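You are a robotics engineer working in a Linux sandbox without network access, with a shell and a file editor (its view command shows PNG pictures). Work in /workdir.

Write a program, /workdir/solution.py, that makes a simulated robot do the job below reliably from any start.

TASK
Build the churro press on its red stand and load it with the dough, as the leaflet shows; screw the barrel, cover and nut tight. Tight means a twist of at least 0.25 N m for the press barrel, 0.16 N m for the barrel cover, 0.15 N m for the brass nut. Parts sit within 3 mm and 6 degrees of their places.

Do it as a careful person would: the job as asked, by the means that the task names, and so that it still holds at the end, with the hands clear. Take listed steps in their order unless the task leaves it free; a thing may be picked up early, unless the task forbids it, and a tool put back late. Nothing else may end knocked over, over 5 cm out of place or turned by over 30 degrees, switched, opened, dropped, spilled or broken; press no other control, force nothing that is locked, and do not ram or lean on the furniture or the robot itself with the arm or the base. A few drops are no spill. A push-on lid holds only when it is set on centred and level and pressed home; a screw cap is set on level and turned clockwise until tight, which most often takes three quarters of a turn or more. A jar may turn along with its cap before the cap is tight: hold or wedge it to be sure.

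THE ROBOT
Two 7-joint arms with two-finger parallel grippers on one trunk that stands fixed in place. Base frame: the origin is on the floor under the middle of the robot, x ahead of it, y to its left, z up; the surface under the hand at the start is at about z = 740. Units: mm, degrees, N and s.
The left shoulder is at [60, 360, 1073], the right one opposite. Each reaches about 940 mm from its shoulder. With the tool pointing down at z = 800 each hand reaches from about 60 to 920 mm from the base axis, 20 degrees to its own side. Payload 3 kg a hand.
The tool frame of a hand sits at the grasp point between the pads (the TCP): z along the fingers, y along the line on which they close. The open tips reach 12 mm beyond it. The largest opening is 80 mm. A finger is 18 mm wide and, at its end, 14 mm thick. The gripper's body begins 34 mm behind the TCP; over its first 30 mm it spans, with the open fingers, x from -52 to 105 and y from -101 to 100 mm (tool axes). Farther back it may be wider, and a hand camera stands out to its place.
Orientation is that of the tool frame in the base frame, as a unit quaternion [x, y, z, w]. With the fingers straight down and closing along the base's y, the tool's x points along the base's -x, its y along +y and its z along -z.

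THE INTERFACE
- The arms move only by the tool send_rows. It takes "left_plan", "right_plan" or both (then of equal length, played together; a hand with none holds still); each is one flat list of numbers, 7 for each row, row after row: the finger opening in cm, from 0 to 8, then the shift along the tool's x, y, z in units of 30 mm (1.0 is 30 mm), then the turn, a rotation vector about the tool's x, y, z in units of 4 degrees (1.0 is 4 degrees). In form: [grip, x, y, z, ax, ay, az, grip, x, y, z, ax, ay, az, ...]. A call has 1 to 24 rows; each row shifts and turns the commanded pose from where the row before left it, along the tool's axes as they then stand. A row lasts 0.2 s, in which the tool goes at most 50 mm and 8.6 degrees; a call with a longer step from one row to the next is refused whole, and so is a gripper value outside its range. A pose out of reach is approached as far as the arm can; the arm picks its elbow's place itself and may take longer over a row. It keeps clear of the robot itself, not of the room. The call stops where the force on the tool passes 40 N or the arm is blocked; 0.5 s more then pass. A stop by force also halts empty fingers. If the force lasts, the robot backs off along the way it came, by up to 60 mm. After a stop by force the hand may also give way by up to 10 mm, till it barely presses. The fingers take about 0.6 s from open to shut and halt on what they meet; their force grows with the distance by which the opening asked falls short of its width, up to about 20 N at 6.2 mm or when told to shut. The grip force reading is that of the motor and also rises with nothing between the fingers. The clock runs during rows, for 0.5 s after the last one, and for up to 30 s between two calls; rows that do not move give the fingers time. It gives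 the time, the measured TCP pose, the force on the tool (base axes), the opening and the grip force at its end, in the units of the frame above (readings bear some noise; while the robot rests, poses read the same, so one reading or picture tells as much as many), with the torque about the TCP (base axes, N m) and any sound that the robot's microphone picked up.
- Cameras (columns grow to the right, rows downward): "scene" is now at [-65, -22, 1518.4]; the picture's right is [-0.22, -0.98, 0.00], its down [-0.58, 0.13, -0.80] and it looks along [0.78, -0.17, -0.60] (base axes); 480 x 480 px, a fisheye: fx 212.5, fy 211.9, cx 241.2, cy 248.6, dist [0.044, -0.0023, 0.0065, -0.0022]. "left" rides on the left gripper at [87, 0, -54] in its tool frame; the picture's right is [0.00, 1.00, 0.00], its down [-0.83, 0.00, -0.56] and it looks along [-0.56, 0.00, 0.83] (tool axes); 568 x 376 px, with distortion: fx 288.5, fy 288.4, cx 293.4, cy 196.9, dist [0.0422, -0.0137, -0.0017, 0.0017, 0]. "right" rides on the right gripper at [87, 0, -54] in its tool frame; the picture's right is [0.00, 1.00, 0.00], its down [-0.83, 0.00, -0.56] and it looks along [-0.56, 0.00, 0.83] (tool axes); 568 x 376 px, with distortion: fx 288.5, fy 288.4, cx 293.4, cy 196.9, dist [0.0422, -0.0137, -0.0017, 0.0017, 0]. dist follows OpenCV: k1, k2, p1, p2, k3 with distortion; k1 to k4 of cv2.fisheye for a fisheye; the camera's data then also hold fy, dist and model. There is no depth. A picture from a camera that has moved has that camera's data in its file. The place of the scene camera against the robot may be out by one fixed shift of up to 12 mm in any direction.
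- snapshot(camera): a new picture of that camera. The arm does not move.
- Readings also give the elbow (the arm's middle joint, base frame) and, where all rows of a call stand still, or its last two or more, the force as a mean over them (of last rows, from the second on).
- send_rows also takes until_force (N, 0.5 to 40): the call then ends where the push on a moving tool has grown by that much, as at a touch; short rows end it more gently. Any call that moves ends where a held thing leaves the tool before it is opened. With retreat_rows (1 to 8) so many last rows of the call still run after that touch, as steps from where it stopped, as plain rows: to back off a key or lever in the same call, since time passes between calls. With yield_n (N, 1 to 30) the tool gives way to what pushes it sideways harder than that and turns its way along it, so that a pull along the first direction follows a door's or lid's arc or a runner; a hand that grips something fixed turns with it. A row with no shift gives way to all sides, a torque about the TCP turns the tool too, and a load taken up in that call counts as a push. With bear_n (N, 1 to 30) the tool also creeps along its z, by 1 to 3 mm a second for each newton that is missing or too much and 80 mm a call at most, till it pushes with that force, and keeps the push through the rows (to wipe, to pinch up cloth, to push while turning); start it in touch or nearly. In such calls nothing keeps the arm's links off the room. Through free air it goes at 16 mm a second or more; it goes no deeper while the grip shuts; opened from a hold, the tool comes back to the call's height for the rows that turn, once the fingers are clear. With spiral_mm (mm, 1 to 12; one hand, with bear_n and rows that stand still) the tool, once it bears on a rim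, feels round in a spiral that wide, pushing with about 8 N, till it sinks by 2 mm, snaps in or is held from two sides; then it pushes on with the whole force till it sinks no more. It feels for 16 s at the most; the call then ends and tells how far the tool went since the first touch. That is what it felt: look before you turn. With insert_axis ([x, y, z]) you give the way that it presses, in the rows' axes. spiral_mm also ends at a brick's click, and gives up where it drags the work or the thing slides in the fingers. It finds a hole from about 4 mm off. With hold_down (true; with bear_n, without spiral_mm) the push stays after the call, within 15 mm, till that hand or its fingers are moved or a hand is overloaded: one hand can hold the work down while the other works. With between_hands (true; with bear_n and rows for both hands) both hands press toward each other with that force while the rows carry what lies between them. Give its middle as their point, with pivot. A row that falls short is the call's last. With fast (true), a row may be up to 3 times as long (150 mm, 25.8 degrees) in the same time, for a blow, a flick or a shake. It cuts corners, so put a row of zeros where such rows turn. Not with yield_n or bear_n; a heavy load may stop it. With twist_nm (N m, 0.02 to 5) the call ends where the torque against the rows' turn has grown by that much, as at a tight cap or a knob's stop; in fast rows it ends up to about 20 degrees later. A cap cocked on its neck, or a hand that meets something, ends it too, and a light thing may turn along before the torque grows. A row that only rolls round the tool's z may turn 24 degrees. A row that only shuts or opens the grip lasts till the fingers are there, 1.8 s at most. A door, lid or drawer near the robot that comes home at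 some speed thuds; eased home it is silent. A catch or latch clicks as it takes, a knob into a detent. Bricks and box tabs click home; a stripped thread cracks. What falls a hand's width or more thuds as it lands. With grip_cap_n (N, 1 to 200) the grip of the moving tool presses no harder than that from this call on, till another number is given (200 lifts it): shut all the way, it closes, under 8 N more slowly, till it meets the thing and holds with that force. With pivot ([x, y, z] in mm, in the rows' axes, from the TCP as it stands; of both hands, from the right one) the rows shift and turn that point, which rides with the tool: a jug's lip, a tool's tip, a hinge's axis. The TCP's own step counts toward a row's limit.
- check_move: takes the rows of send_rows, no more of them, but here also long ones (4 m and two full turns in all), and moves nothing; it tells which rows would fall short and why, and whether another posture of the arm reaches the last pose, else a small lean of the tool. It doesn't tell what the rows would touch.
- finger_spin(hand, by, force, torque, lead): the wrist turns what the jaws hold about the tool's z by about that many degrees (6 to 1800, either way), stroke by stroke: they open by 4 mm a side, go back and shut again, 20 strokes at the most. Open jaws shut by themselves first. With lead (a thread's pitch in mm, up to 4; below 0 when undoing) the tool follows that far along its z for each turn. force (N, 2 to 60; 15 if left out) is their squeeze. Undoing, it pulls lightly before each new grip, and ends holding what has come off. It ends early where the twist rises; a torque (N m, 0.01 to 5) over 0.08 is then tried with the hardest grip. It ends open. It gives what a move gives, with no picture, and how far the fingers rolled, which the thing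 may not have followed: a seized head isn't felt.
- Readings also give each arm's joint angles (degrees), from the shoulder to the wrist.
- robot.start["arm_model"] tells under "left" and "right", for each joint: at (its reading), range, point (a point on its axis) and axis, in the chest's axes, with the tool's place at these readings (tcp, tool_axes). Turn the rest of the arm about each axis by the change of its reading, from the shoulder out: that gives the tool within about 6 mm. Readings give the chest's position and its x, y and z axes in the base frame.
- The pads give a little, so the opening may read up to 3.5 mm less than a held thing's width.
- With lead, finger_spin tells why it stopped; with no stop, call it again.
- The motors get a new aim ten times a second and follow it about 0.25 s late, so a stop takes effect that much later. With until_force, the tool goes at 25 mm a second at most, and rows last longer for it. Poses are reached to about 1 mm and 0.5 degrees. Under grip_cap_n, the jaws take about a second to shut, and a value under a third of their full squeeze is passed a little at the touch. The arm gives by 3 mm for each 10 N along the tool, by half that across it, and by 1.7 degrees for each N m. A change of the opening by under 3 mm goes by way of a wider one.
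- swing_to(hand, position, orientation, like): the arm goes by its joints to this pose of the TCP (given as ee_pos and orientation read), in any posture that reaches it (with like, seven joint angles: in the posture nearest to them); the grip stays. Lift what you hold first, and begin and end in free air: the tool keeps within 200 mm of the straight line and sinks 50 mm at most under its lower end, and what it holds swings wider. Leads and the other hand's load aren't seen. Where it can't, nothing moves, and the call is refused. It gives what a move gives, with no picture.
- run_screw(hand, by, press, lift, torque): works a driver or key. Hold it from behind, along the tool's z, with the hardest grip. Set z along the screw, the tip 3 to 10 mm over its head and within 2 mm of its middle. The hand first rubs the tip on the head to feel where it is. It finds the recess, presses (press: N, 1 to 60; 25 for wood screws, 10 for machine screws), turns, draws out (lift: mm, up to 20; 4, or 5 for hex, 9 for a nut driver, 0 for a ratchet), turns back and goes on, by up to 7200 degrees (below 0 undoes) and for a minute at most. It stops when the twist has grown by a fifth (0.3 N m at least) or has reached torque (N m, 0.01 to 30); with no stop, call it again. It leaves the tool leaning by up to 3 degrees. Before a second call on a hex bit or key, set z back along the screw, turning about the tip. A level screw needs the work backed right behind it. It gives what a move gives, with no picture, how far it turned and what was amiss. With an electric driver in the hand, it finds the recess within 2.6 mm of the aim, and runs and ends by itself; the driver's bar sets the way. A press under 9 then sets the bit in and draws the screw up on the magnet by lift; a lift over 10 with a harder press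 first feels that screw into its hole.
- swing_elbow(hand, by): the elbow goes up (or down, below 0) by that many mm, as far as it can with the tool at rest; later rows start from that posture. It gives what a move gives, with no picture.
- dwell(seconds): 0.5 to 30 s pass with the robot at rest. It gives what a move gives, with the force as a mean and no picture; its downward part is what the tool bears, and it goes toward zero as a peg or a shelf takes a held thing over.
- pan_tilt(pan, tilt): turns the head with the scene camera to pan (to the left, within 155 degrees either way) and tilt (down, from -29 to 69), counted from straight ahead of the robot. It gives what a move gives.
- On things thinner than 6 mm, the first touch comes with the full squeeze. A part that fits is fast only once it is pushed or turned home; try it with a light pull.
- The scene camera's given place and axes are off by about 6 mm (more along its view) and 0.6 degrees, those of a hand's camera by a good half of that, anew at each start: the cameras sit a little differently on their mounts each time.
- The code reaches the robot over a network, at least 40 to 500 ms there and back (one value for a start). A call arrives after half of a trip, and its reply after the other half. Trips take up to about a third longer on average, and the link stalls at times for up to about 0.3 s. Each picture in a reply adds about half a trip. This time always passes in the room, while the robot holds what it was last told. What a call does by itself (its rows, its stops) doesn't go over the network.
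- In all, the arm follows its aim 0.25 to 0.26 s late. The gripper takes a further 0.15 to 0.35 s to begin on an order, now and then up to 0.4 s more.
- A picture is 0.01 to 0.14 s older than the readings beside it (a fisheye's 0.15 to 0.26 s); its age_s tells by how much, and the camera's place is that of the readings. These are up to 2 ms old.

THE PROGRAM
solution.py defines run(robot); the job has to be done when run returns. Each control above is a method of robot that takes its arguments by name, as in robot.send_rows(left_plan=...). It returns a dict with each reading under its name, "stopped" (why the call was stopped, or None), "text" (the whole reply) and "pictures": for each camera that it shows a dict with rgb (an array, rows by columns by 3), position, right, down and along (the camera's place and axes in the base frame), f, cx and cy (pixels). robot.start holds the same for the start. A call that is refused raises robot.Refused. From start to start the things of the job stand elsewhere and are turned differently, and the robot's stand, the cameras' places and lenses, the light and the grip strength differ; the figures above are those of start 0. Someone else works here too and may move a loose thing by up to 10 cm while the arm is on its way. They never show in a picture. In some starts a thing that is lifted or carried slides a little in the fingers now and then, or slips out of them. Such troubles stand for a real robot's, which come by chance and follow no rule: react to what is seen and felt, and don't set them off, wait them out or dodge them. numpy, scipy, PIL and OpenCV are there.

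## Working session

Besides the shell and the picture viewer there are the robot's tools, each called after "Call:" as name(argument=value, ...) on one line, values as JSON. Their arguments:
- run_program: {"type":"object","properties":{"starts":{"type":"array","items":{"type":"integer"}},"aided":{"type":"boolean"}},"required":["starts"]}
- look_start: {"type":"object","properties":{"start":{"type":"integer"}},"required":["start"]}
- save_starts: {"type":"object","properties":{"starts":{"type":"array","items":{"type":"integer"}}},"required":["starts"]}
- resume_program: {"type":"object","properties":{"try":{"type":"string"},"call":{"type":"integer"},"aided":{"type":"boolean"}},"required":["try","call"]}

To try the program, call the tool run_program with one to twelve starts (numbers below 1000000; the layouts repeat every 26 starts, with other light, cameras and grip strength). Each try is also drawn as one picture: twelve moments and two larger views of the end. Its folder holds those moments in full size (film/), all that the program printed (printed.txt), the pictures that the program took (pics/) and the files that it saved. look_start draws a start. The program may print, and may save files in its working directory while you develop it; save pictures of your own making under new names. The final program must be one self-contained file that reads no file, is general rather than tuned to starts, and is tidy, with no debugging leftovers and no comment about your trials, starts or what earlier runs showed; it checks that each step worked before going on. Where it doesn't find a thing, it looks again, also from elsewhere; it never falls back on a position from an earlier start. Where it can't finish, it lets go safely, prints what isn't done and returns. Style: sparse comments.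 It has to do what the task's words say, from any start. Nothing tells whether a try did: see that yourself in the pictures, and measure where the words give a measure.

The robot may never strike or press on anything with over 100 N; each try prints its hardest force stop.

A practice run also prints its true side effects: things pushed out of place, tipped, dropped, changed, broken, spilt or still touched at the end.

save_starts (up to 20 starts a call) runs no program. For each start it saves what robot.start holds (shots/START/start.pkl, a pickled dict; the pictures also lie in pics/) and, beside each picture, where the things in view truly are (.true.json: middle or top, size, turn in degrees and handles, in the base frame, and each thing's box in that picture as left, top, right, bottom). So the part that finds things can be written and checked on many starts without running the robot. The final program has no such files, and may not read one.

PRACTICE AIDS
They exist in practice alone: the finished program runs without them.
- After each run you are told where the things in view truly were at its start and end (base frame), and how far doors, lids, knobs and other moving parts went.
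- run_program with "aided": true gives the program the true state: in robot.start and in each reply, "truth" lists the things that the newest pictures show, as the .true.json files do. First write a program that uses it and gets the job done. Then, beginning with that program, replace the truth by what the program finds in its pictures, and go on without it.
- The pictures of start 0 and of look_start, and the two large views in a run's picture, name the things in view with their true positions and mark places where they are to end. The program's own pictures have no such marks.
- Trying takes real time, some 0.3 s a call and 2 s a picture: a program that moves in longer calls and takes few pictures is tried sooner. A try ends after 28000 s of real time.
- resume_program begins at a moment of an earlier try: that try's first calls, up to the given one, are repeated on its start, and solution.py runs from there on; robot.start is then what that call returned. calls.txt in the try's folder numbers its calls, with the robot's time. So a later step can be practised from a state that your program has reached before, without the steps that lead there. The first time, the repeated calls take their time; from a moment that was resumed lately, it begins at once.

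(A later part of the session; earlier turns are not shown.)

```bash
cd /workdir && cat src/c_vision.py
```

```text
# ---------------------------------------------------------------- seeing

def ramp(value, low, high):
    return np.clip((value - low) / (high - low), 0, 1)


def sample(image, pixels):
    pixels = pixels.astype(np.float32)
    return cv2.remap(image, pixels[..., 0], pixels[..., 1], cv2.INTER_LINEAR, borderMode=cv2.BORDER_REPLICATE)


def twist(pivot, motion):
    """The rigid motion by three shifts and three turns along the axes of the pivot frame."""
    return pivot.then(Frame(motion[:3], turn(motion[3:]))).then(pivot.inverse())


class Camera:
    """What has been learnt about a hand camera: the table's colour in it, and how it sits on its mount."""

    def __init__(self):
        self.table = None
        self.error = np.zeros(6)


class View:
    def __init__(self, camera, picture, tool, opening):
        self.camera, self.tool = camera, tool
        axes = np.array([picture[key] for key in ('right', 'down', 'along')], float).T
        self.nominal = Frame(np.array(picture['position'], float), Rotation.from_matrix(axes).as_matrix())
        self.focal, self.centre = vec(picture['f'], picture['fy']), vec(picture['cx'], picture['cy'])
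        self.dist = np.array(picture['dist'], float)
        self.hand = Body(Shape('hand', fingers(opening)), tool)
        self.rgb = cv2.GaussianBlur(np.float32(picture['rgb']), (0, 0), 0.7)
        self.limits = np.array(self.rgb.shape[1::-1]) - 1
        if camera.table is None:
            camera.table = np.median(self.tones()[40:260, 150:420], (0, 1))

    def tones(self):
        red, green, blue = np.log(self.rgb + 6).transpose(2, 0, 1)
        return np.dstack([red - green, green - blue, (red + green) / 2])

    @cached_property
    def tints(self):
        """For each colour, how much every pixel looks like it, judged against the table."""
        red, warm, light = (self.tones() - self.camera.table).transpose(2, 0, 1)
        yellow = warm - 1.3 * red
        wood = light[(np.abs(red) < 0.06) & (np.abs(yellow) < 0.06)]
        light = light - (np.median(wood) if len(wood) > 10000 else 0)
        return {RED: ramp(-yellow, 0.25, 0.75) * ramp(red - warm, 0.25, 0.5),
                ORANGE: ramp(red, 0.08, 0.4) * ramp(warm, -0.15, -0.03) * ramp(light, -1.2, -0.8),
                BRASS: ramp(yellow, 0.15, 0.5),
                GREY: ramp(-red, 0.03, 0.13) * ramp(-warm, 0.05, 0.2),
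                BROWN: np.maximum(ramp(-yellow, 0.03, 0.17), ramp(-light, 1.0, 1.4))
                * ramp(-red, -0.62, -0.45) * ramp(-light, 0.1, 0.35),
                CREAM: ramp(cv2.GaussianBlur(yellow, (0, 0), 0.8), 0.03, 0.1) * ramp(-yellow, -0.35, -0.25)}

    @cached_property
    def clear(self):
        """1 where the fingers are not in the way."""
        mask = np.ones(self.rgb.shape[:2], np.float32)
        for solid in self.hand.shape.solids:
            corners = np.vstack([solid.middle + solid.corners + end * solid.half * UP for end in (1, -1)])
            cv2.fillConvexPoly(mask, cv2.convexHull(np.int32(self.project(self.tool.points(corners)))), 0)
        return cv2.erode(mask, np.ones((9, 9)))

    @property
    def eye(self):
        return self.nominal.then(Frame(self.camera.error[:3], turn(self.camera.error[3:])))

    def project(self, points):
        local = self.eye.local(points)
        x, y = np.moveaxis(local[..., :2] / np.maximum(local[..., 2:], 1), -1, 0)
        k1, k2, p1, p2, k3 = self.dist
        r2 = np.minimum(x * x + y * y, 2.0)
        gain = 1 + r2 * (k1 + r2 * (k2 + r2 * k3)) + 2 * (p1 * y + p2 * x).clip(-0.02, 0.02)
        return np.stack([x * gain + p2 * r2, y * gain + p1 * r2], -1) * self.focal + self.centre

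    def shows(self, pixels, margin=3):
        return ((pixels > margin) & (pixels < self.limits - margin)).all(-1)

    def contour(self, bodies, others):
        """The visible edge points of the bodies, their normals in the picture, and the colours
        on both sides. Where only one side is on the bodies, the normal points off them."""
        eye = self.eye.pos
        points, along, corners = stacked(body.edges(eye) for body in bodies)
        across = np.cross(points - eye, along)
        keep = self.shows(self.project(points)) & (norm(across) > 0.3 * norm(points - eye))
        points, along, corners, across = points[keep], along[keep], corners[keep], unit(across[keep])
        rays = points - eye
        aside = across * np.maximum(0.5, norm(rays) / 500)[:, None]
        casts = cast([*bodies, *others, self.hand], eye, np.vstack([rays - aside, rays + aside]))
        depth, owner, colour = (values.reshape(2, -1) for values in casts)
        own = (owner >= 0) & (owner < len(bodies))
        gap = (1 - depth) * norm(rays)
        keep = (gap.min(0) < 1) & (own | (gap < 0)).all(0) & (own & (np.abs(gap) < 12)).any(0)
        keep &= (colour != HAND).all(0)
        flip = np.where(own[0] == own[1], colour[0] > colour[1], own[1])
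        across[flip], colour[:, flip] = -across[flip], colour[::-1, flip]
        proud = (corners * across).sum(1)
        points = points - across * (np.sign(proud) * np.maximum(np.abs(proud) - norm(corners) / 2 ** 0.5, 0))[:, None]
        points, along, across, colour = points[keep], along[keep], across[keep], colour[:, keep]
        pixels = self.project(points)
        normals = (self.project(points + 0.1 * along) - pixels) @ [[0, 1], [-1, 0]]
        normals *= np.sign((normals * (self.project(points + 0.1 * across) - pixels)).sum(1))[:, None]
        return Contour(points, pixels, unit(normals), *colour)

    def colour_steps(self, contour, reach):
        """For edges between two colours, how strongly the colour falls off at offsets along the normal."""
        offsets = np.arange(-reach - 2, reach + 2.1, 0.5)
        steps = np.zeros((len(contour.points), len(offsets) - 8))
        for colour, tint in self.tints.items():
            rows = (contour.inner == colour) & (contour.outer != colour)
            if rows.any():
                profile = sample(tint, contour.pixels[rows, None] + contour.normals[rows, None] * offsets[:, None])
                steps[rows] = (profile[:, :-8] - profile[:, 8:] + profile[:, 2:-6] - profile[:, 6:-2]) / 2
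        return offsets[4:-4], steps

    def light_steps(self, contour, reach):
        offsets = np.arange(-reach - 1, reach + 1.1, 0.5)
        profile = sample(self.rgb, contour.pixels[:, None] + contour.normals[:, None] * offsets[:, None])
        change = norm(profile[:, :-4] - profile[:, 4:]) / (norm(profile.mean(1))[:, None] + 30)
        return offsets[2:-2], change * 4

    def edge_offsets(self, contour, reach, fine):
        """How far each edge lies from where it should be, in pixels, and how far that can be trusted."""
        offsets, steps = (self.light_steps if fine else self.colour_steps)(contour, reach + 0.5)
        before, middle, after = steps[:, :-2], steps[:, 1:-1], steps[:, 2:]
        peaks = np.where((middle >= before) & (middle > after), middle, 0)
        best = np.arange(len(steps)), (peaks * (1 - 0.6 * np.abs(offsets[1:-1]) / reach)).argmax(1)
        bend = np.minimum(before[best] + after[best] - 2 * middle[best], -1e-6)
        return offsets[1:-1][best[1]] + (before[best] - after[best]) / bend / 4, ramp(peaks[best], 0.15, 0.6)

    def slopes(self, contour, pivot):
        """How each edge moves along its normal as the points are shifted and turned in the pivot frame."""
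        moved = self.project(contour.points + 0.1 * pivot.rot.T[:, None])
        shift = ((moved - contour.pixels) * contour.normals).sum(-1).T / 0.1
        return np.hstack([shift, np.radians(np.cross(pivot.local(contour.points), shift))])

    def evidence(self, body, others):
        """The sums and counts of outline points that show an edge, and of skin points with the right colour."""
        contour = self.contour([body], others)
        outline = (contour.inner < SHINY) & (contour.inner != contour.outer)
        edges = self.colour_steps(contour, 1.5)[1].max(1)[outline] if outline.any() else []
        points = body.frame.points(body.shape.skin)
        pixels, rays = self.project(points), points - self.eye.pos
        depth, owner, colour = cast([body, *others, self.hand], self.eye.pos, rays)
        seen = self.shows(pixels) & (owner == 0) & ((1 - depth) * norm(rays) < 0.5)
        skin = [sample(tint, pixels[None, seen & (colour == key)])[0] for key, tint in self.tints.items()
                if (seen & (colour == key)).any()]
        skin = np.concatenate(skin) if skin else []
        return vec(np.sum(ramp(np.array(edges), 0.1, 0.5)), len(edges), np.sum(ramp(np.array(skin), 0.1, 0.6)), len(skin))


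Contour = namedtuple('Contour', 'points pixels normals inner outer')
ROUGH = (14, 9, 6, 4)
FINE = (3, 2.5, 2, 2)
CLOSE = (5, 3, 2, 2)
ON_TABLE = vec(50, 50, 0.01, 0.01, 0.01, 50)


def measure(view, bodies, others, reach, fine):
    contour = view.contour(bodies, others)
    if not len(contour.points):
        return contour, np.zeros(0), np.zeros(0)
    return contour, *view.edge_offsets(contour, reach, fine)


def robust_step(slopes, offsets, trust, scale, drift, leeway):
    """A least-squares step that discounts stray edges and is held back by the leeway."""
    step = np.zeros(len(drift))
    for widen in (3, 2, 1.4, 1):
        weights = trust / (1 + ((offsets - slopes @ step) / (scale * widen)) ** 2) ** 2 / 4
        step = np.linalg.solve(slopes.T * weights @ slopes + np.diag(leeway ** -2.0),
                               slopes.T @ (weights * offsets) - drift / leeway ** 2)
    return step


def fit(bodies, views, others, leeway, rough=ROUGH, fine=FINE, pivot=None):
    """The rigid motion that lays the bodies' edges on those in the pictures."""
    pivot = pivot or Frame(bodies[0].middle, np.eye(3))
    drift, motion = np.zeros(6), Frame(np.zeros(3), np.eye(3))
    for reach, sharp in [(r, False) for r in rough] + [(r, True) for r in fine]:
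        here = Frame(motion.points(pivot.pos), pivot.rot)
        rows = []
        for view in views:
            contour, offsets, trust = measure(view, [b.moved(motion) for b in bodies], others, reach, sharp)
            rows.append((view.slopes(contour, here), offsets, trust))
        step = robust_step(*stacked(rows), reach / 2.5, drift, leeway)
        drift, motion = drift + step, twist(here, step).then(motion)
    return motion


def likeness(body, views, others):
    """How well the pictures bear the body out, from 0 to 1."""
    edges, outline, matches, skin = sum(view.evidence(body, others) for view in views)
    return edges / (outline + 8) * np.sqrt(matches / (skin + 3))


def crispness(body, view, others):
    """The share of the body's edges on which the picture has an edge, whatever its colours."""
    trust = measure(view, [body], others, 1.5, True)[2]
    return trust.sum() / (len(trust) + 8)


def calibrate(bodies, views):
    """Finds how the cameras sit on their mounts from bodies that they saw from several sides."""
    cameras = list({id(view.camera): view.camera for view in views}.values())
    leeway = vec(*[[3, 3, 4, 0.5, 0.5, 0.5]] * len(cameras), *[ON_TABLE] * len(bodies))
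    for reach, sharp in [(6, False), (4, False), (3, True), (2, True), (2, True)]:
        rows = []
        for number, body in enumerate(bodies):
            for view in views:
                contour, offsets, trust = measure(view, [body], [b for b in bodies if b is not body], reach, sharp)
                slopes = np.zeros((len(offsets), len(cameras) + len(bodies), 6))
                slopes[:, cameras.index(view.camera)] = -view.slopes(contour, view.eye)
                slopes[:, len(cameras) + number] = view.slopes(contour, Frame(body.middle, np.eye(3)))
                rows.append((slopes.reshape(len(offsets), len(leeway)), offsets, trust))
        drift = vec(*[camera.error for camera in cameras], np.zeros(6 * len(bodies)))
        steps = robust_step(*stacked(rows), reach / 2.5, drift, leeway).reshape(-1, 6)
        for camera, step in zip(cameras, steps):
            camera.error = camera.error + step
        bodies = [b.moved(twist(Frame(b.middle, np.eye(3)), step)) for b, step in zip(bodies, steps[len(cameras):])]
    return bodies


# ---------------------------------------------------------------- finding things

CELL = 3.0
WORKTOP = np.array([[270.0, -720], [1010, 720]])
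LOOSE = vec(50, 50, 8, 12, 12, 50)


def resting(shape, rot, spot, floor=TABLE):
    """The shape turned by rot, with its middle over the spot and its lowest point on the floor."""
    middle = rot @ UP * shape.height / 2
    return Body(shape, Frame(vec(spot[:2] - middle[:2], floor - (shape.cloud @ rot[2]).min()), rot))


def overhead(views, colour, height, area):
    """The share of the pictures that show the colour at each cell of a level plane."""
    axes = [np.arange(low, high, CELL) for low, high in area.T]
    points = np.stack(np.meshgrid(*axes, [height], indexing='ij'), -1)[:, :, 0]
    total = weight = 0
    for view in views:
        pixels = view.project(points)
        clear = view.shows(pixels) * sample(view.clear, pixels)
        total, weight = total + clear * sample(view.tints[colour], pixels), weight + clear
    return points, np.float32(total / (weight + 0.3))


def stencil(body):
    """The coloured top of a body over the origin as a filter, and the height of that top."""
    half = int(body.shape.size / CELL) + 6
    cells = np.moveaxis(np.mgrid[-half:half + 1, -half:half + 1, :1], 0, -1).reshape(-1, 3) * CELL
    eye = UP * 1e5
    depth, _, colour = cast([body], eye, cells + UP * TABLE - eye)
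    inside = (colour == body.shape.colour).reshape(2 * half + 1, -1)
    around = ndimage.binary_dilation(inside, iterations=5) & (colour == NOTHING).reshape(inside.shape)
    height = np.median(eye[2] + depth[inside.ravel()] * (TABLE - eye[2]))
    return np.float32(inside / inside.sum() - 0.7 * around / around.sum()), height


def proposals(shape, rot, views, area, count, yaws=None):
    """The places where the colours in the pictures best suit the shape lying as rot says."""
    if yaws is None:
        yaws = range(0, 180 if shape.period else 360, 12) if shape.period or abs(rot[2, 2]) < 0.9 else [0]
    kernel, height = stencil(resting(shape, rot, np.zeros(2)))
    points, plan = overhead(views, shape.colour, height, area)
    centre = (len(kernel) // 2,) * 2
    scores = np.array([cv2.filter2D(plan, -1, cv2.warpAffine(kernel, cv2.getRotationMatrix2D(centre, yaw, 1), kernel.shape),
                                    borderType=cv2.BORDER_CONSTANT) for yaw in yaws])
    best = scores.max(0)
    peaks = np.argwhere((best == ndimage.maximum_filter(best, 9)) & (best > 0.06))
    peaks = sorted(map(tuple, peaks), key=lambda cell: -best[cell])[:count]
    return [(best[i, j], resting(shape, about_z(yaws[scores[:, i, j].argmax()]) @ rot, points[i, j])) for i, j in peaks]


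def neighbours(body, others, gap=0.0):
    return [other for other in others if other.shape is not body.shape
            and norm(other.middle - body.middle) < other.shape.size + body.shape.size + gap]


def overlaps(body, others, depth, share=0.12):
    """Whether the body and one of the others reach into each other that deep or that widely."""
    gaps = [a.distance(b.cloud) for other in neighbours(body, others) for a, b in ((body, other), (other, body))]
    return any(gap.min() < -depth or (gap < -1.5).mean() > share for gap in gaps)


def supported(body, others):
    """The body set down on the table, or on the board or stand where it is over one."""
    floor = TABLE
    for other in others:
        if other.shape in (BOARD, STAND) and body.shape.size < other.shape.size:
            plate = other.shape.solids[0]
            if plate.distance(vec(other.frame.local(body.middle)[:2], plate.middle[2])) < 0:
                floor = TABLE + 2 * plate.half[2]
    return resting(body.shape, body.frame.rot, body.middle, floor)


def refined(body, views, others, leeway=ON_TABLE, **options):
    return body.moved(fit([body], views, others, leeway, **options))


def tempered(motion, body, share):
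    """The body's motion, cut down to that share where it is small enough to be an error of sight."""
    shift = motion.points(body.middle) - body.middle
    if norm(shift) > 2.5 or abs(motion.yaw) > 3:
        return motion
    return twist(Frame(body.middle, np.eye(3)), share * vec(shift, rotvec(motion.rot)))


def settled(body, views, others):
    """The body refitted: flat on its support, unless it leans on a neighbour."""
    flat = refined(body, views, others)
    if len(views) < 2 or not overlaps(flat, others, 1.5):
        return flat
    free = refined(flat, views, others, LOOSE, rough=(9, 6, 4))
    plausible = free.cloud[:, 2].min() > TABLE - 3 and not overlaps(free, others, 4)
    return free if plausible and likeness(free, views, others) > likeness(flat, views, others) + 0.08 else flat


def search(shape, rots, views, others, area=WORKTOP):
    """The body of that shape which the pictures bear out best, and how well they do."""
    found = [(0.0, 0.0, None)]
    for rot in rots:
        candidates = [(score, supported(body, others)) for score, body in proposals(shape, rot, views, area, 15)]
        candidates = [(score, body) for score, body in candidates if not overlaps(body, others, 10, 0.2)]
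        for score, body in candidates[:3]:
            seen = [view for view in views if view.shows(view.project(body.middle), -20)]
            if seen and score > 0.5 * candidates[0][0]:
                body = supported(refined(body, seen, others, rough=(12, 8, 5), fine=(3, 2)), others)
                match = likeness(body, seen, others) * (not overlaps(body, others, 8))
                found.append((match * (0.5 + score), match, body))
    return max(found, key=lambda entry: entry[0])[:0:-1]


def find_leaflet(views):
    area = np.array([[700.0, -600], [1100, 600]])
    feet = proposals(LEAFLET_FOOT, np.eye(3), views, area, 1, range(-20, 21, 2))
    return [Body(LEAFLET, Frame(foot.frame.pos, foot.frame.rot @ about_y(27))) for _, foot in feet]


class Scene:
    """Where everything is believed to be. The stand and the parts mounted on it move as one."""
    BY_SIZE = [STAND, BOARD, BARREL, COLLAR, COVER, HANDLE, PLUNGER, RING, DOUGH, NOZZLE, NUT]

    def __init__(self):
        self.bodies = {}
        self.mounted = []

    def others(self, *shapes):
        return [body for shape, body in self.bodies.items() if shape not in shapes]

    @property
    def missing(self):
        return [shape for shape in self.BY_SIZE if shape not in self.bodies]

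    @property
    def loose(self):
        return [part for part in STEPS if part in self.bodies and part not in self.mounted]

    @property
    def top(self):
        return max(self.bodies[shape].frame.pos[2] + shape.height for shape in [STAND, *self.mounted])

    def on_axis(self, height):
        return vec(self.bodies[COLLAR if self.mounted else STAND].frame.pos[:2], TABLE + height)

    def seated(self, part):
        return Body(part, Frame(self.on_axis(part.seat - part.sink), self.bodies[STAND].frame.rot))

    def move(self, shapes, motion):
        for shape in shapes:
            self.bodies[shape] = self.bodies[shape].moved(motion)

    def find(self, shape, views, area=WORKTOP, least=0.42):
        carried = self.mounted if shape is STAND else []
        others = self.others(shape, *carried)
        rots = [np.eye(3)] + {DOUGH: [about_y(90)], BARREL: [about_y(90)], PLUNGER: [about_y(99)]}.get(shape, [])
        body, match = search(shape, rots, views, others, area)
        if match < least:
            return False
        if carried:
            self.move(carried, body.frame.then(self.bodies[STAND].frame.inverse()))
        self.bodies[shape] = body
        return True

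    def find_all(self, views):
        if LEAFLET not in self.bodies:
            self.bodies.update({LEAFLET: body for body in find_leaflet(views)})
        for shape in self.missing:
            self.find(shape, views)

    def calibrate(self, views):
        shapes = [shape for shape in self.bodies if shape is not LEAFLET]
        self.bodies.update(zip(shapes, calibrate([self.bodies[shape] for shape in shapes], views)))
        for part in self.loose:
            self.bodies[part] = settled(self.bodies[part], views, self.others(part))

    def find_nearby(self, shape, view):
        area = self.bodies[shape].middle[:2] + [[-170 - shape.size], [170 + shape.size]]
        return self.find(shape, [view], np.clip(area, *WORKTOP), 0.5)

    def track(self, part, view):
        """Refits a loose part from close by, and tells whether it was found."""
        body, others = self.bodies[part], self.others(part)
        motions = [fit([body], [view], others, ON_TABLE, *reaches) for reaches in (((), CLOSE), ((20, 12, 7, 4), FINE))]
        scores = np.array([(likeness(body.moved(motion), [view], others), crispness(body.moved(motion), view, others))
                           for motion in motions])
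        best = scores.sum(1).argmax()
        if scores[best, 0] > 0.4 or part is COLLAR and scores[best, 1] > 0.55:
            self.move([part], tempered(motions[best], body, 0.5))
            return True
        return self.find_nearby(part, view)

    def track_press(self, view):
        """Follows the press if it has shifted, and tells whether the picture agrees with where it is."""
        press = [STAND, *self.mounted]
        stand = self.bodies[STAND]
        if view.evidence(stand, self.others(STAND))[1] < 25:
            return True
        motion = fit([self.bodies[shape] for shape in press[:2]], [view], self.others(*press[:2]), ON_TABLE)
        if likeness(stand.moved(motion), [view], self.others(STAND)) < 0.3:
            return self.find_nearby(STAND, view)
        self.move(press, tempered(motion, stand, 0.3))
        return True

    def notice_changes(self, view, *ignored):
        """Looks for the loose parts that should show in the picture and do not."""
        for part in self.loose:
            _, _, matches, skin = view.evidence(self.bodies[part], self.others(part))
            if part not in ignored and skin > 25 and matches < 0.2 * skin:
                self.find_nearby(part, view)

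    def handle_on_press(self, view):
        """The mounted handle, turned as the picture shows it."""
        others, spot = self.others(HANDLE), self.on_axis(HANDLE.seat)
        trials = [Body(HANDLE, Frame(spot, about_z(yaw))) for yaw in range(0, 180, 6)]
        shares = [matches / (skin + 10) for _, _, matches, skin in (view.evidence(body, others) for body in trials)]
        return refined(trials[int(np.argmax(shares))], [view], others, vec(1.5, 1.5, 0.3, 0.01, 0.01, 20))

    def confirm(self, part, view):
        """Tells whether the picture shows the part in its place, and enters it where it shows."""
        place, others = self.seated(part), self.others(part)
        if part is COLLAR:
            body = refined(place, [view], others, rough=(), fine=CLOSE)
            shown = crispness(body, view, others) > 0.45
        else:
            body = self.handle_on_press(view) if part is HANDLE else refined(place, [view], others, rough=(12, 8, 5))
            shown = likeness(body, [view], others) > 0.3
        if part is NOZZLE:
            body = refined(body, [view], others, vec(5, 5, 1.5, 8, 8, 0.01), rough=(6, 4))
        if not shown or norm(body.middle - place.middle) > 3.5 or body.frame.lean > 3:
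            self.bodies[part] = body if shown else self.bodies[part]
            return False
        if part is COLLAR:
            middle = np.mean([b.frame.pos[:2] for b in (place, body, self.bodies[part])], 0)
            place = Body(part, Frame(vec(middle, place.frame.pos[2]), place.frame.rot))
        self.bodies[part] = Body(part, Frame(place.frame.pos, body.frame.rot)) if part is HANDLE else place
        return True
```

```bash
cd /workdir && cat src/d_motion.py devhooks.py
```

```text
# ---------------------------------------------------------------- the arms

LINK_RADIUS = 68.0


def span(load):
    """How wide a body in the tool's frame is between the pads."""
    x, y, z = load.cloud.T
    return 2 * np.abs(y[(np.abs(x) < 10) & (np.abs(z) < 12.5)]).max(initial=0)


def line(start, *goals, speed=20.0, spin=7.5):
    """Poses from the start through the goals, easing in and out of each leg."""
    poses = []
    for last, goal in zip((start, *goals), goals):
        count = max(norm(goal.pos - last.pos) / speed, np.hypot(goal.yaw - last.yaw, goal.tilt - last.tilt) / spin)
        steps = np.array([0.6, *[1] * int(np.ceil(count - 1)), 0.4, 0] if count > 1 else [1])
        poses += [last.towards(goal, t) for t in np.cumsum(steps) / steps.sum()]
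    return poses


def roll(start, goal, spin):
    """Poses that turn the tool about the vertical; one that points straight down may do so fast."""
    upright = abs(start.tilt) + abs(goal.tilt) < 0.01 and norm(goal.pos[:2] - start.pos[:2]) < 0.01
    return line(start, goal, spin=spin if upright else min(spin, 8))


class Link:
    """Passes calls to the robot and keeps its latest readings."""

    def __init__(self, robot):
        self.robot = robot
        self.now = robot.start

    def __call__(self, control, **arguments):
        try:
            reply = getattr(self.robot, control)(**arguments)
        except self.robot.Refused as refusal:
            raise Trouble(f'{control} was refused: {refusal}') from None
        if 'left_ee_pos' in reply:
            self.now = reply
        return reply


class Kinematics:
    def __init__(self, start, name):
        model = start['arm_model'][name]
        self.side = 1 if name == 'left' else -1
        self.zero, self.limits = np.array(model['at']), np.array(model['range'])
        self.points = np.array(model['point']) + start['chest position']
        self.axes = np.array(model['axis']) / norm(model['axis'])[:, None]
        self.tool = Frame(np.array(model['tcp']) + start['chest position'], np.array(model['tool_axes']).T)
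        self.shoulder = self.points[0]

    def forward(self, joints):
        """For each posture, the tool's place and axes, and a point on every joint with its axis."""
        angles = np.radians(joints - self.zero)[..., None, None]
        cross = np.cross(np.eye(3), self.axes[:, None])
        turns = np.eye(3) + np.sin(angles) * cross + (1 - np.cos(angles)) * (cross @ cross)
        for i in range(1, 7):
            turns[:, i] = turns[:, i - 1] @ turns[:, i]
        links = np.diff([*self.points, self.tool.pos], axis=0)
        chain = self.shoulder + np.cumsum(np.einsum('nkij,kj->nki', turns, links), 1)
        points = np.concatenate([np.tile(self.shoulder, (len(joints), 1, 1)), chain[:, :-1]], 1)
        return chain[:, -1], turns[:, -1] @ self.tool.rot, points, np.einsum('nkij,kj->nki', turns, self.axes)

    def heading(self, pos):
        return bearing(pos - self.shoulder)

    def solve(self, poses):
        """Joint angles near the usual posture, and whether they reach each pose."""
        pos = np.array([p.pos for p in poses])
        rot = np.array([p.frame.rot for p in poses])
        heading = np.array([self.heading(p.pos) for p in poses])
        seed = np.tile([0.0, 15, 0, 110, 0, 55, 0], (len(poses), 1))
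        seed[:, 0] = -self.side * heading * 0.7
        seed[:, 2] = -self.side * heading * 0.3
        seed[:, 6] = self.side * (np.array([p.yaw for p in poses]) - heading)
        low, high = self.limits.T + [[6], [-6]]
        low[3] = 36
        joints = np.clip(seed, low, high)
        for pull in [0.02] * 10 + [0.0] * 8:
            at, axes_at, points, axes = self.forward(joints)
            error = np.hstack([(pos - at) / 4, np.degrees(np.cross(axes_at, rot, axis=1).sum(2)) / 2])
            jac = np.concatenate([np.radians(np.cross(axes, at[:, None] - points)) / 4, axes], 2)
            step = np.linalg.solve(jac @ jac.transpose(0, 2, 1) + (pull + 0.003) * np.eye(7),
                                   jac @ error[..., None] + pull * (seed - joints)[..., None])[..., 0]
            step *= np.minimum(1, 25 / (np.abs(step).max(1, keepdims=True) + 1e-9))
            joints = np.clip(joints + step, low, high)
        same_winding = np.abs(joints[:, 6] - seed[:, 6]) < 110
        return joints, (norm(error) < 0.3) & same_winding

    def strain(self, joints, tilts):
        """How awkward each posture is, about 0 in the middle of the ranges. A tilted tool needs a bent wrist."""
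        bend = joints[:, 5] - np.interp(np.abs(tilts), (0, 25), (-33, 8))
        room = np.minimum(joints - self.limits[:, 0], self.limits[:, 1] - joints)
        room[:, 3] = np.minimum(room[:, 3] + 10, joints[:, 3] - 22)
        room[:, 5] = np.minimum(room[:, 5], bend + 5)
        cost = (np.maximum(0, 1 - room / 40) ** 2).sum(1) * 2 + (joints[:, 4] / 200) ** 2
        return np.where(bend > 8, cost, np.inf)

    def limbs(self, joints):
        """For each posture, points along the middle of the links. The forearm bulges on its inner side."""
        pos, rot, points, axes = self.forward(joints)
        chain = np.concatenate([points[:, [2, 3, 5]], (pos - 207 * rot[:, :, 2])[:, None]], 1)
        forearm = [points[:, 5:6] + self.side * (back * axes[:, 4:5] - inward * axes[:, 5:6])
                   for back, inward in ((0, 65), (55, 65), (110, 60), (165, 45), (220, 20), (280, 0))]
        return np.concatenate([chain[:, :-1] * (1 - t) + chain[:, 1:] * t for t in np.linspace(0, 1, 7)] + forearm, 1)

    def cloud(self, joints, tool, opening):
        directions = unit(np.moveaxis(np.mgrid[-1:2, -1:2, -1:2], 0, -1).reshape(-1, 3))
        links = self.limbs(joints[None])[0][:, None] + LINK_RADIUS * directions
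        return np.vstack([links.reshape(-1, 3), tool.points(Shape('hand', PALM + fingers(opening)).cloud)])


class Arm:
    def __init__(self, link, name):
        self.link, self.name = link, name
        self.kin = Kinematics(link.robot.start, name)
        self.side = self.kin.side
        self.rest = Pose(vec(450, self.side * 520, 1100), 0.0)
        self.rest_cloud = self.kin.cloud(self.kin.solve([self.rest])[0][0], self.rest.frame, 80)
        self.load = None
        self.busy = False
        self.jaws = min(self.opening, 80.0)
        self.sync()

    def read(self, key):
        return np.array(self.link.now[f'{self.name}_{key}'], float)

    @property
    def frame(self):
        return Frame(self.read('ee_pos'), Rotation.from_quat(self.read('orientation')).as_matrix())

    @property
    def pose(self):
        pos, rot = self.frame
        wound = self.kin.heading(pos) + self.side * self.read('joint angles')[6]
        yaw = wound + wrap(bearing(rot[:, 1]) - 90 - wound)
        return Pose(pos, yaw, float(np.degrees(np.arctan2(rot[2, 0], -rot[2, 2]))))

    @property
    def opening(self):
        return float(self.read('opening'))

    @property
    def dropped(self):
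        return self.load is not None and self.opening < max(3, span(self.load) - 14)

    @property
    def cloud(self):
        return self.kin.cloud(self.read('joint angles'), self.frame, self.opening)

    def sync(self):
        self.aim, self.aim_frame = self.pose, self.frame

    def call(self, control, **arguments):
        """Carries out a move and returns why it stopped, if it did."""
        try:
            reply = self.link(control, **arguments)
        except Trouble:
            self.sync()
            raise
        stop = reply['stopped'] or next((words for words in ('out of reach', 'leant on') if words in reply['text']), None)
        if stop or 'bear_n' in arguments:
            self.sync()
        if self.dropped:
            raise Trouble(f'the {self.load.shape.name} slipped out of the fingers')
        return stop

    def send(self, steps, **options):
        """Plays one row for each step, a pose or a finger opening, and returns why it stopped, if it did."""
        for first in range(0, len(steps), 24):
            rows = []
            for step in steps[first:first + 24]:
                if isinstance(step, Pose):
                    change = self.aim_frame.inverse().then(step.frame)
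                    rows += [self.jaws / 10, *change.pos / 30, *rotvec(change.rot) / 4]
                    self.aim, self.aim_frame = step, step.frame
                else:
                    self.jaws = float(np.clip(step, 0, 80))
                    rows += [self.jaws / 10, 0, 0, 0, 0, 0, 0]
            stop = self.call('send_rows', **{f'{self.name}_plan': [float(v) for v in rows]}, **options)
            if stop:
                return stop
        return None

    def play(self, steps):
        stop = self.send(steps)
        if stop:
            raise Trouble(f'the {self.name} arm was held up: {stop}')

    def move(self, *goals, speed=20.0):
        self.play(line(self.aim, *goals, speed=speed))

    def arrive(self):
        """Takes up the aimed pose afresh in the planned posture, by swings too small to stray."""
        goal = self.aim
        wanted = self.kin.solve([goal])[0][0]
        for _ in range(5):
            joints = self.read('joint angles')
            drift = np.abs(wanted - joints).max()
            if drift < 10 and self.pose.near(goal, 1.0, 0.6):
                return
            stop = self.call('swing_to', hand=self.name, position=goal.pos.tolist(),
                             orientation=Rotation.from_matrix(goal.frame.rot).as_quat().tolist(),
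                             like=(joints + (wanted - joints) * min(1, 20 / drift)).tolist())
            if stop:
                raise Trouble(f'the {self.name} arm was held up: {stop}')
            self.aim, self.aim_frame = goal, goal.frame
            if drift < 20:
                return

    def settle(self, goal):
        """Goes to a goal close by, correcting by the measured pose."""
        self.move(goal)
        if norm(self.pose.pos[:2] - goal.pos[:2]) > 1:
            self.aim = goal._replace(pos=0.7 * self.pose.pos + 0.3 * goal.pos)
            self.aim_frame = self.aim.frame
            self.move(goal)

    def feel(self, goal, force, slowest=4.5):
        """Nears the goal slowly and tells whether it met something. One stop alone may be noise."""
        last = None
        while True:
            left = [norm(goal.pos - self.aim.pos) + 1e-6]
            while left[-1] > 0:
                left.append(max(0, left[-1] - np.clip(left[-1] / 7, slowest, 4.5 if last is None else 3)))
            if not self.send([goal.towards(self.aim, rest / left[0]) for rest in left[1:]], until_force=force):
                return False
            if last is not None and norm(self.aim.pos - last) < 1:
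                return True
            last, slowest = self.aim.pos, min(slowest, 2)

    def bear_down(self, poses, force, **options):
        self.send(poses, bear_n=force, insert_axis=(-self.aim.frame.rot[2]).tolist(), **options)

    def wiggle(self):
        """Circles under a light push, for the load to slip off a rim."""
        centre = self.aim.raised(-1.2)
        offsets = [about_z(45 * turns) @ [min(3, 0.6 + turns / 7), 0, 0] for turns in range(21)]
        self.play([centre, *map(centre.shifted, offsets), centre, centre.raised(1.2)])


# ---- development hooks
import functools, json, pickle, time, traceback
np.set_printoptions(precision=1, suppress=True, linewidth=220)
_LOG = open('log.txt', 'w')
_S = dict(depth=0, n=0, truth={}, job=None, shots=[], pics=0)
_SH = dict(stand=STAND, collar=COLLAR, nozzle=NOZZLE, ring=RING, barrel=BARREL, roll=DOUGH, plunger=PLUNGER, cover=COVER, handle=HANDLE, nut=NUT, board=BOARD)


def _log(*a):
    print(' ' * _S['depth'] + ' '.join(str(x) for x in a), file=_LOG, flush=True)


def _fmt(x):
    if isinstance(x, Shape): return x.name
    if isinstance(x, Arm): return x.name
    if isinstance(x, Pose): return '(%s y%.1f t%.1f)' % (x.pos, x.yaw, x.tilt)
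    if isinstance(x, Move): return 'Move(%.1f %s %s o%.0f %s)' % (x.cost, x.arm.name, _fmt(x.pose), x.opening or 0, _fmt(x.end_yaw))
    if isinstance(x, Body): return '<%s %s y%.0f l%.1f>' % (x.shape.name, x.middle, x.frame.yaw, x.frame.lean)
    if isinstance(x, float): return '%.3g' % x
    if isinstance(x, (list, tuple)): return '[' + ' '.join(map(_fmt, x)) + ']'
    if isinstance(x, View) or callable(x): return ''
    return str(x)


_call = Link.__call__


def _logged_call(self, control, **kw):
    _S['n'] += 1
    try:
        r = _call(self, control, **kw)
    except Trouble as e:
        _log('#%d REFUSED' % _S['n'], control, e); raise
    if control == 'snapshot':
        _S['seen'] = r.get('truth') or []
        return r
    job = _S['job']
    names = [k[:-5] for k in kw if k.endswith('_plan')] or ([kw['hand']] if 'hand' in kw else ['left', 'right'])
    known = ('chest', 'head', 'elbow', 'joint', 'time', 'ee_pos', 'orientation', 'force', 'torque', 'opening', 'stopped in', 'stops so', 'truth')
    extra = [l for l in r['text'].split('\n') if l and not any(k in l.split(':')[0] for k in known)]
    s = '#%d t%.1f %s' % (_S['n'], r['time'], control[:5])
    for a in job.arms:
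        if a.name in names:
            m = a.read('wrist_torque')
            s += ' %s%s %s F%s M[%.2f %.2f %.2f] w%.1f' % (a.name[0], len(kw.get(a.name + '_plan', [])) // 7 or '', _fmt(a.pose), a.read('force'), *m, a.opening)
    _log(s, *['%s=%s' % (k, _fmt(v)) for k, v in kw.items() if not k.endswith('_plan') and k not in ('insert_axis', 'hand', 'position', 'orientation', 'like')], *(['j', job.arms[kw['hand'] == 'right'].read('joint angles').round()] if 'like' in kw else []), *[e[:200] for e in extra], ('STOP ' + r['stopped'][:110]) if r['stopped'] else '')
    return r


Link.__call__ = _logged_call


def _trace(cls, name):
    f = getattr(cls, name)

    @functools.wraps(f)
    def g(self, *a, **k):
        _log('>', name, *map(_fmt, a), *['%s=%s' % (x, _fmt(y)) for x, y in k.items()])
        _S['depth'] += 1
        try:
            r = f(self, *a, **k)
        except Trouble as e:
            _S['depth'] -= 1; _log('!', name, e); raise
        _S['depth'] -= 1
        if r is not None and not isinstance(r, list): _log('<', name, _fmt(r))
        return r
    setattr(cls, name, g)


for _n, _f in list(vars(Job).items()):
    if callable(_f) and not _n.startswith('_') and _n not in ('photograph', 'park', 'persist', 'work'):
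        _trace(Job, _n)
for _n in ('find', 'confirm', 'track', 'track_press', 'in_hand', 'handle_on_press', 'calibrate'):
    if hasattr(Scene, _n): _trace(Scene, _n)
_trace(Arm, 'wiggle')
_photo = Job.photograph


def _pack(scene):
    return {s.name: (b.frame.pos, b.frame.rot) for s, b in scene.bodies.items()}


def _compare(job, things):
    out = []
    for t in things:
        sh = _SH.get(t['name'].split()[-1])
        if sh in job.scene.bodies:
            b = job.scene.bodies[sh]
            d = b.middle - t['centre']
            dy = wrap(b.frame.yaw - t['yaw'], 180) if sh.period else 0
            if norm(d) > 1.6 or abs(dy) > 1.5 or t['tilt'] > 1 or sh in job.scene.mounted[-1:]:
                out.append('%s d%s dy%.0f T%s y%.0f t%.0f;' % (t['name'].split()[-1], d, dy, np.array(t['centre']), t['yaw'], t['tilt']))
    if out: _log('TRUTH', *out)


def _logged_photo(self, arm):
    v = _photo(self, arm)
    _S['shots'].append(dict(n=_S['n'], arm=arm.name, tool=tuple(arm.frame), w=arm.opening, error=v.camera.error, table=v.camera.table,
                            bodies=_pack(self.scene), mounted=[p.name for p in self.scene.mounted], truth=_S['seen'], held=arm.load and arm.load.shape.name))
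    _log('photo #%d' % _S['n'], arm.name, 'j', arm.read('joint angles').round())
    return v


Job.photograph = _logged_photo


def _after(cls, name):
    f = getattr(cls, name)

    def g(self, *a, **k):
        try:
            return f(self, *a, **k)
        finally:
            _compare(_S['job'], _S.get('seen', []))
    setattr(cls, name, g)


for _n in ('look', 'check', 'get_bearings'):
    _after(Job, _n)
_init = Job.__init__


def _logged_init(self, robot):
    _S['job'] = self
    _init(self, robot)


Job.__init__ = _logged_init
_run = run


def run(robot):
    try:
        _run(robot)
    except Exception:
        _log(traceback.format_exc()); print(traceback.format_exc()[-700:])
    finally:
        pickle.dump(_S['shots'], open('shots.pkl', 'wb'))
        print('t=%.0f calls=%d cpu=%.0f' % (_S['job'].link.now['time'], _S['n'], time.process_time()))
```

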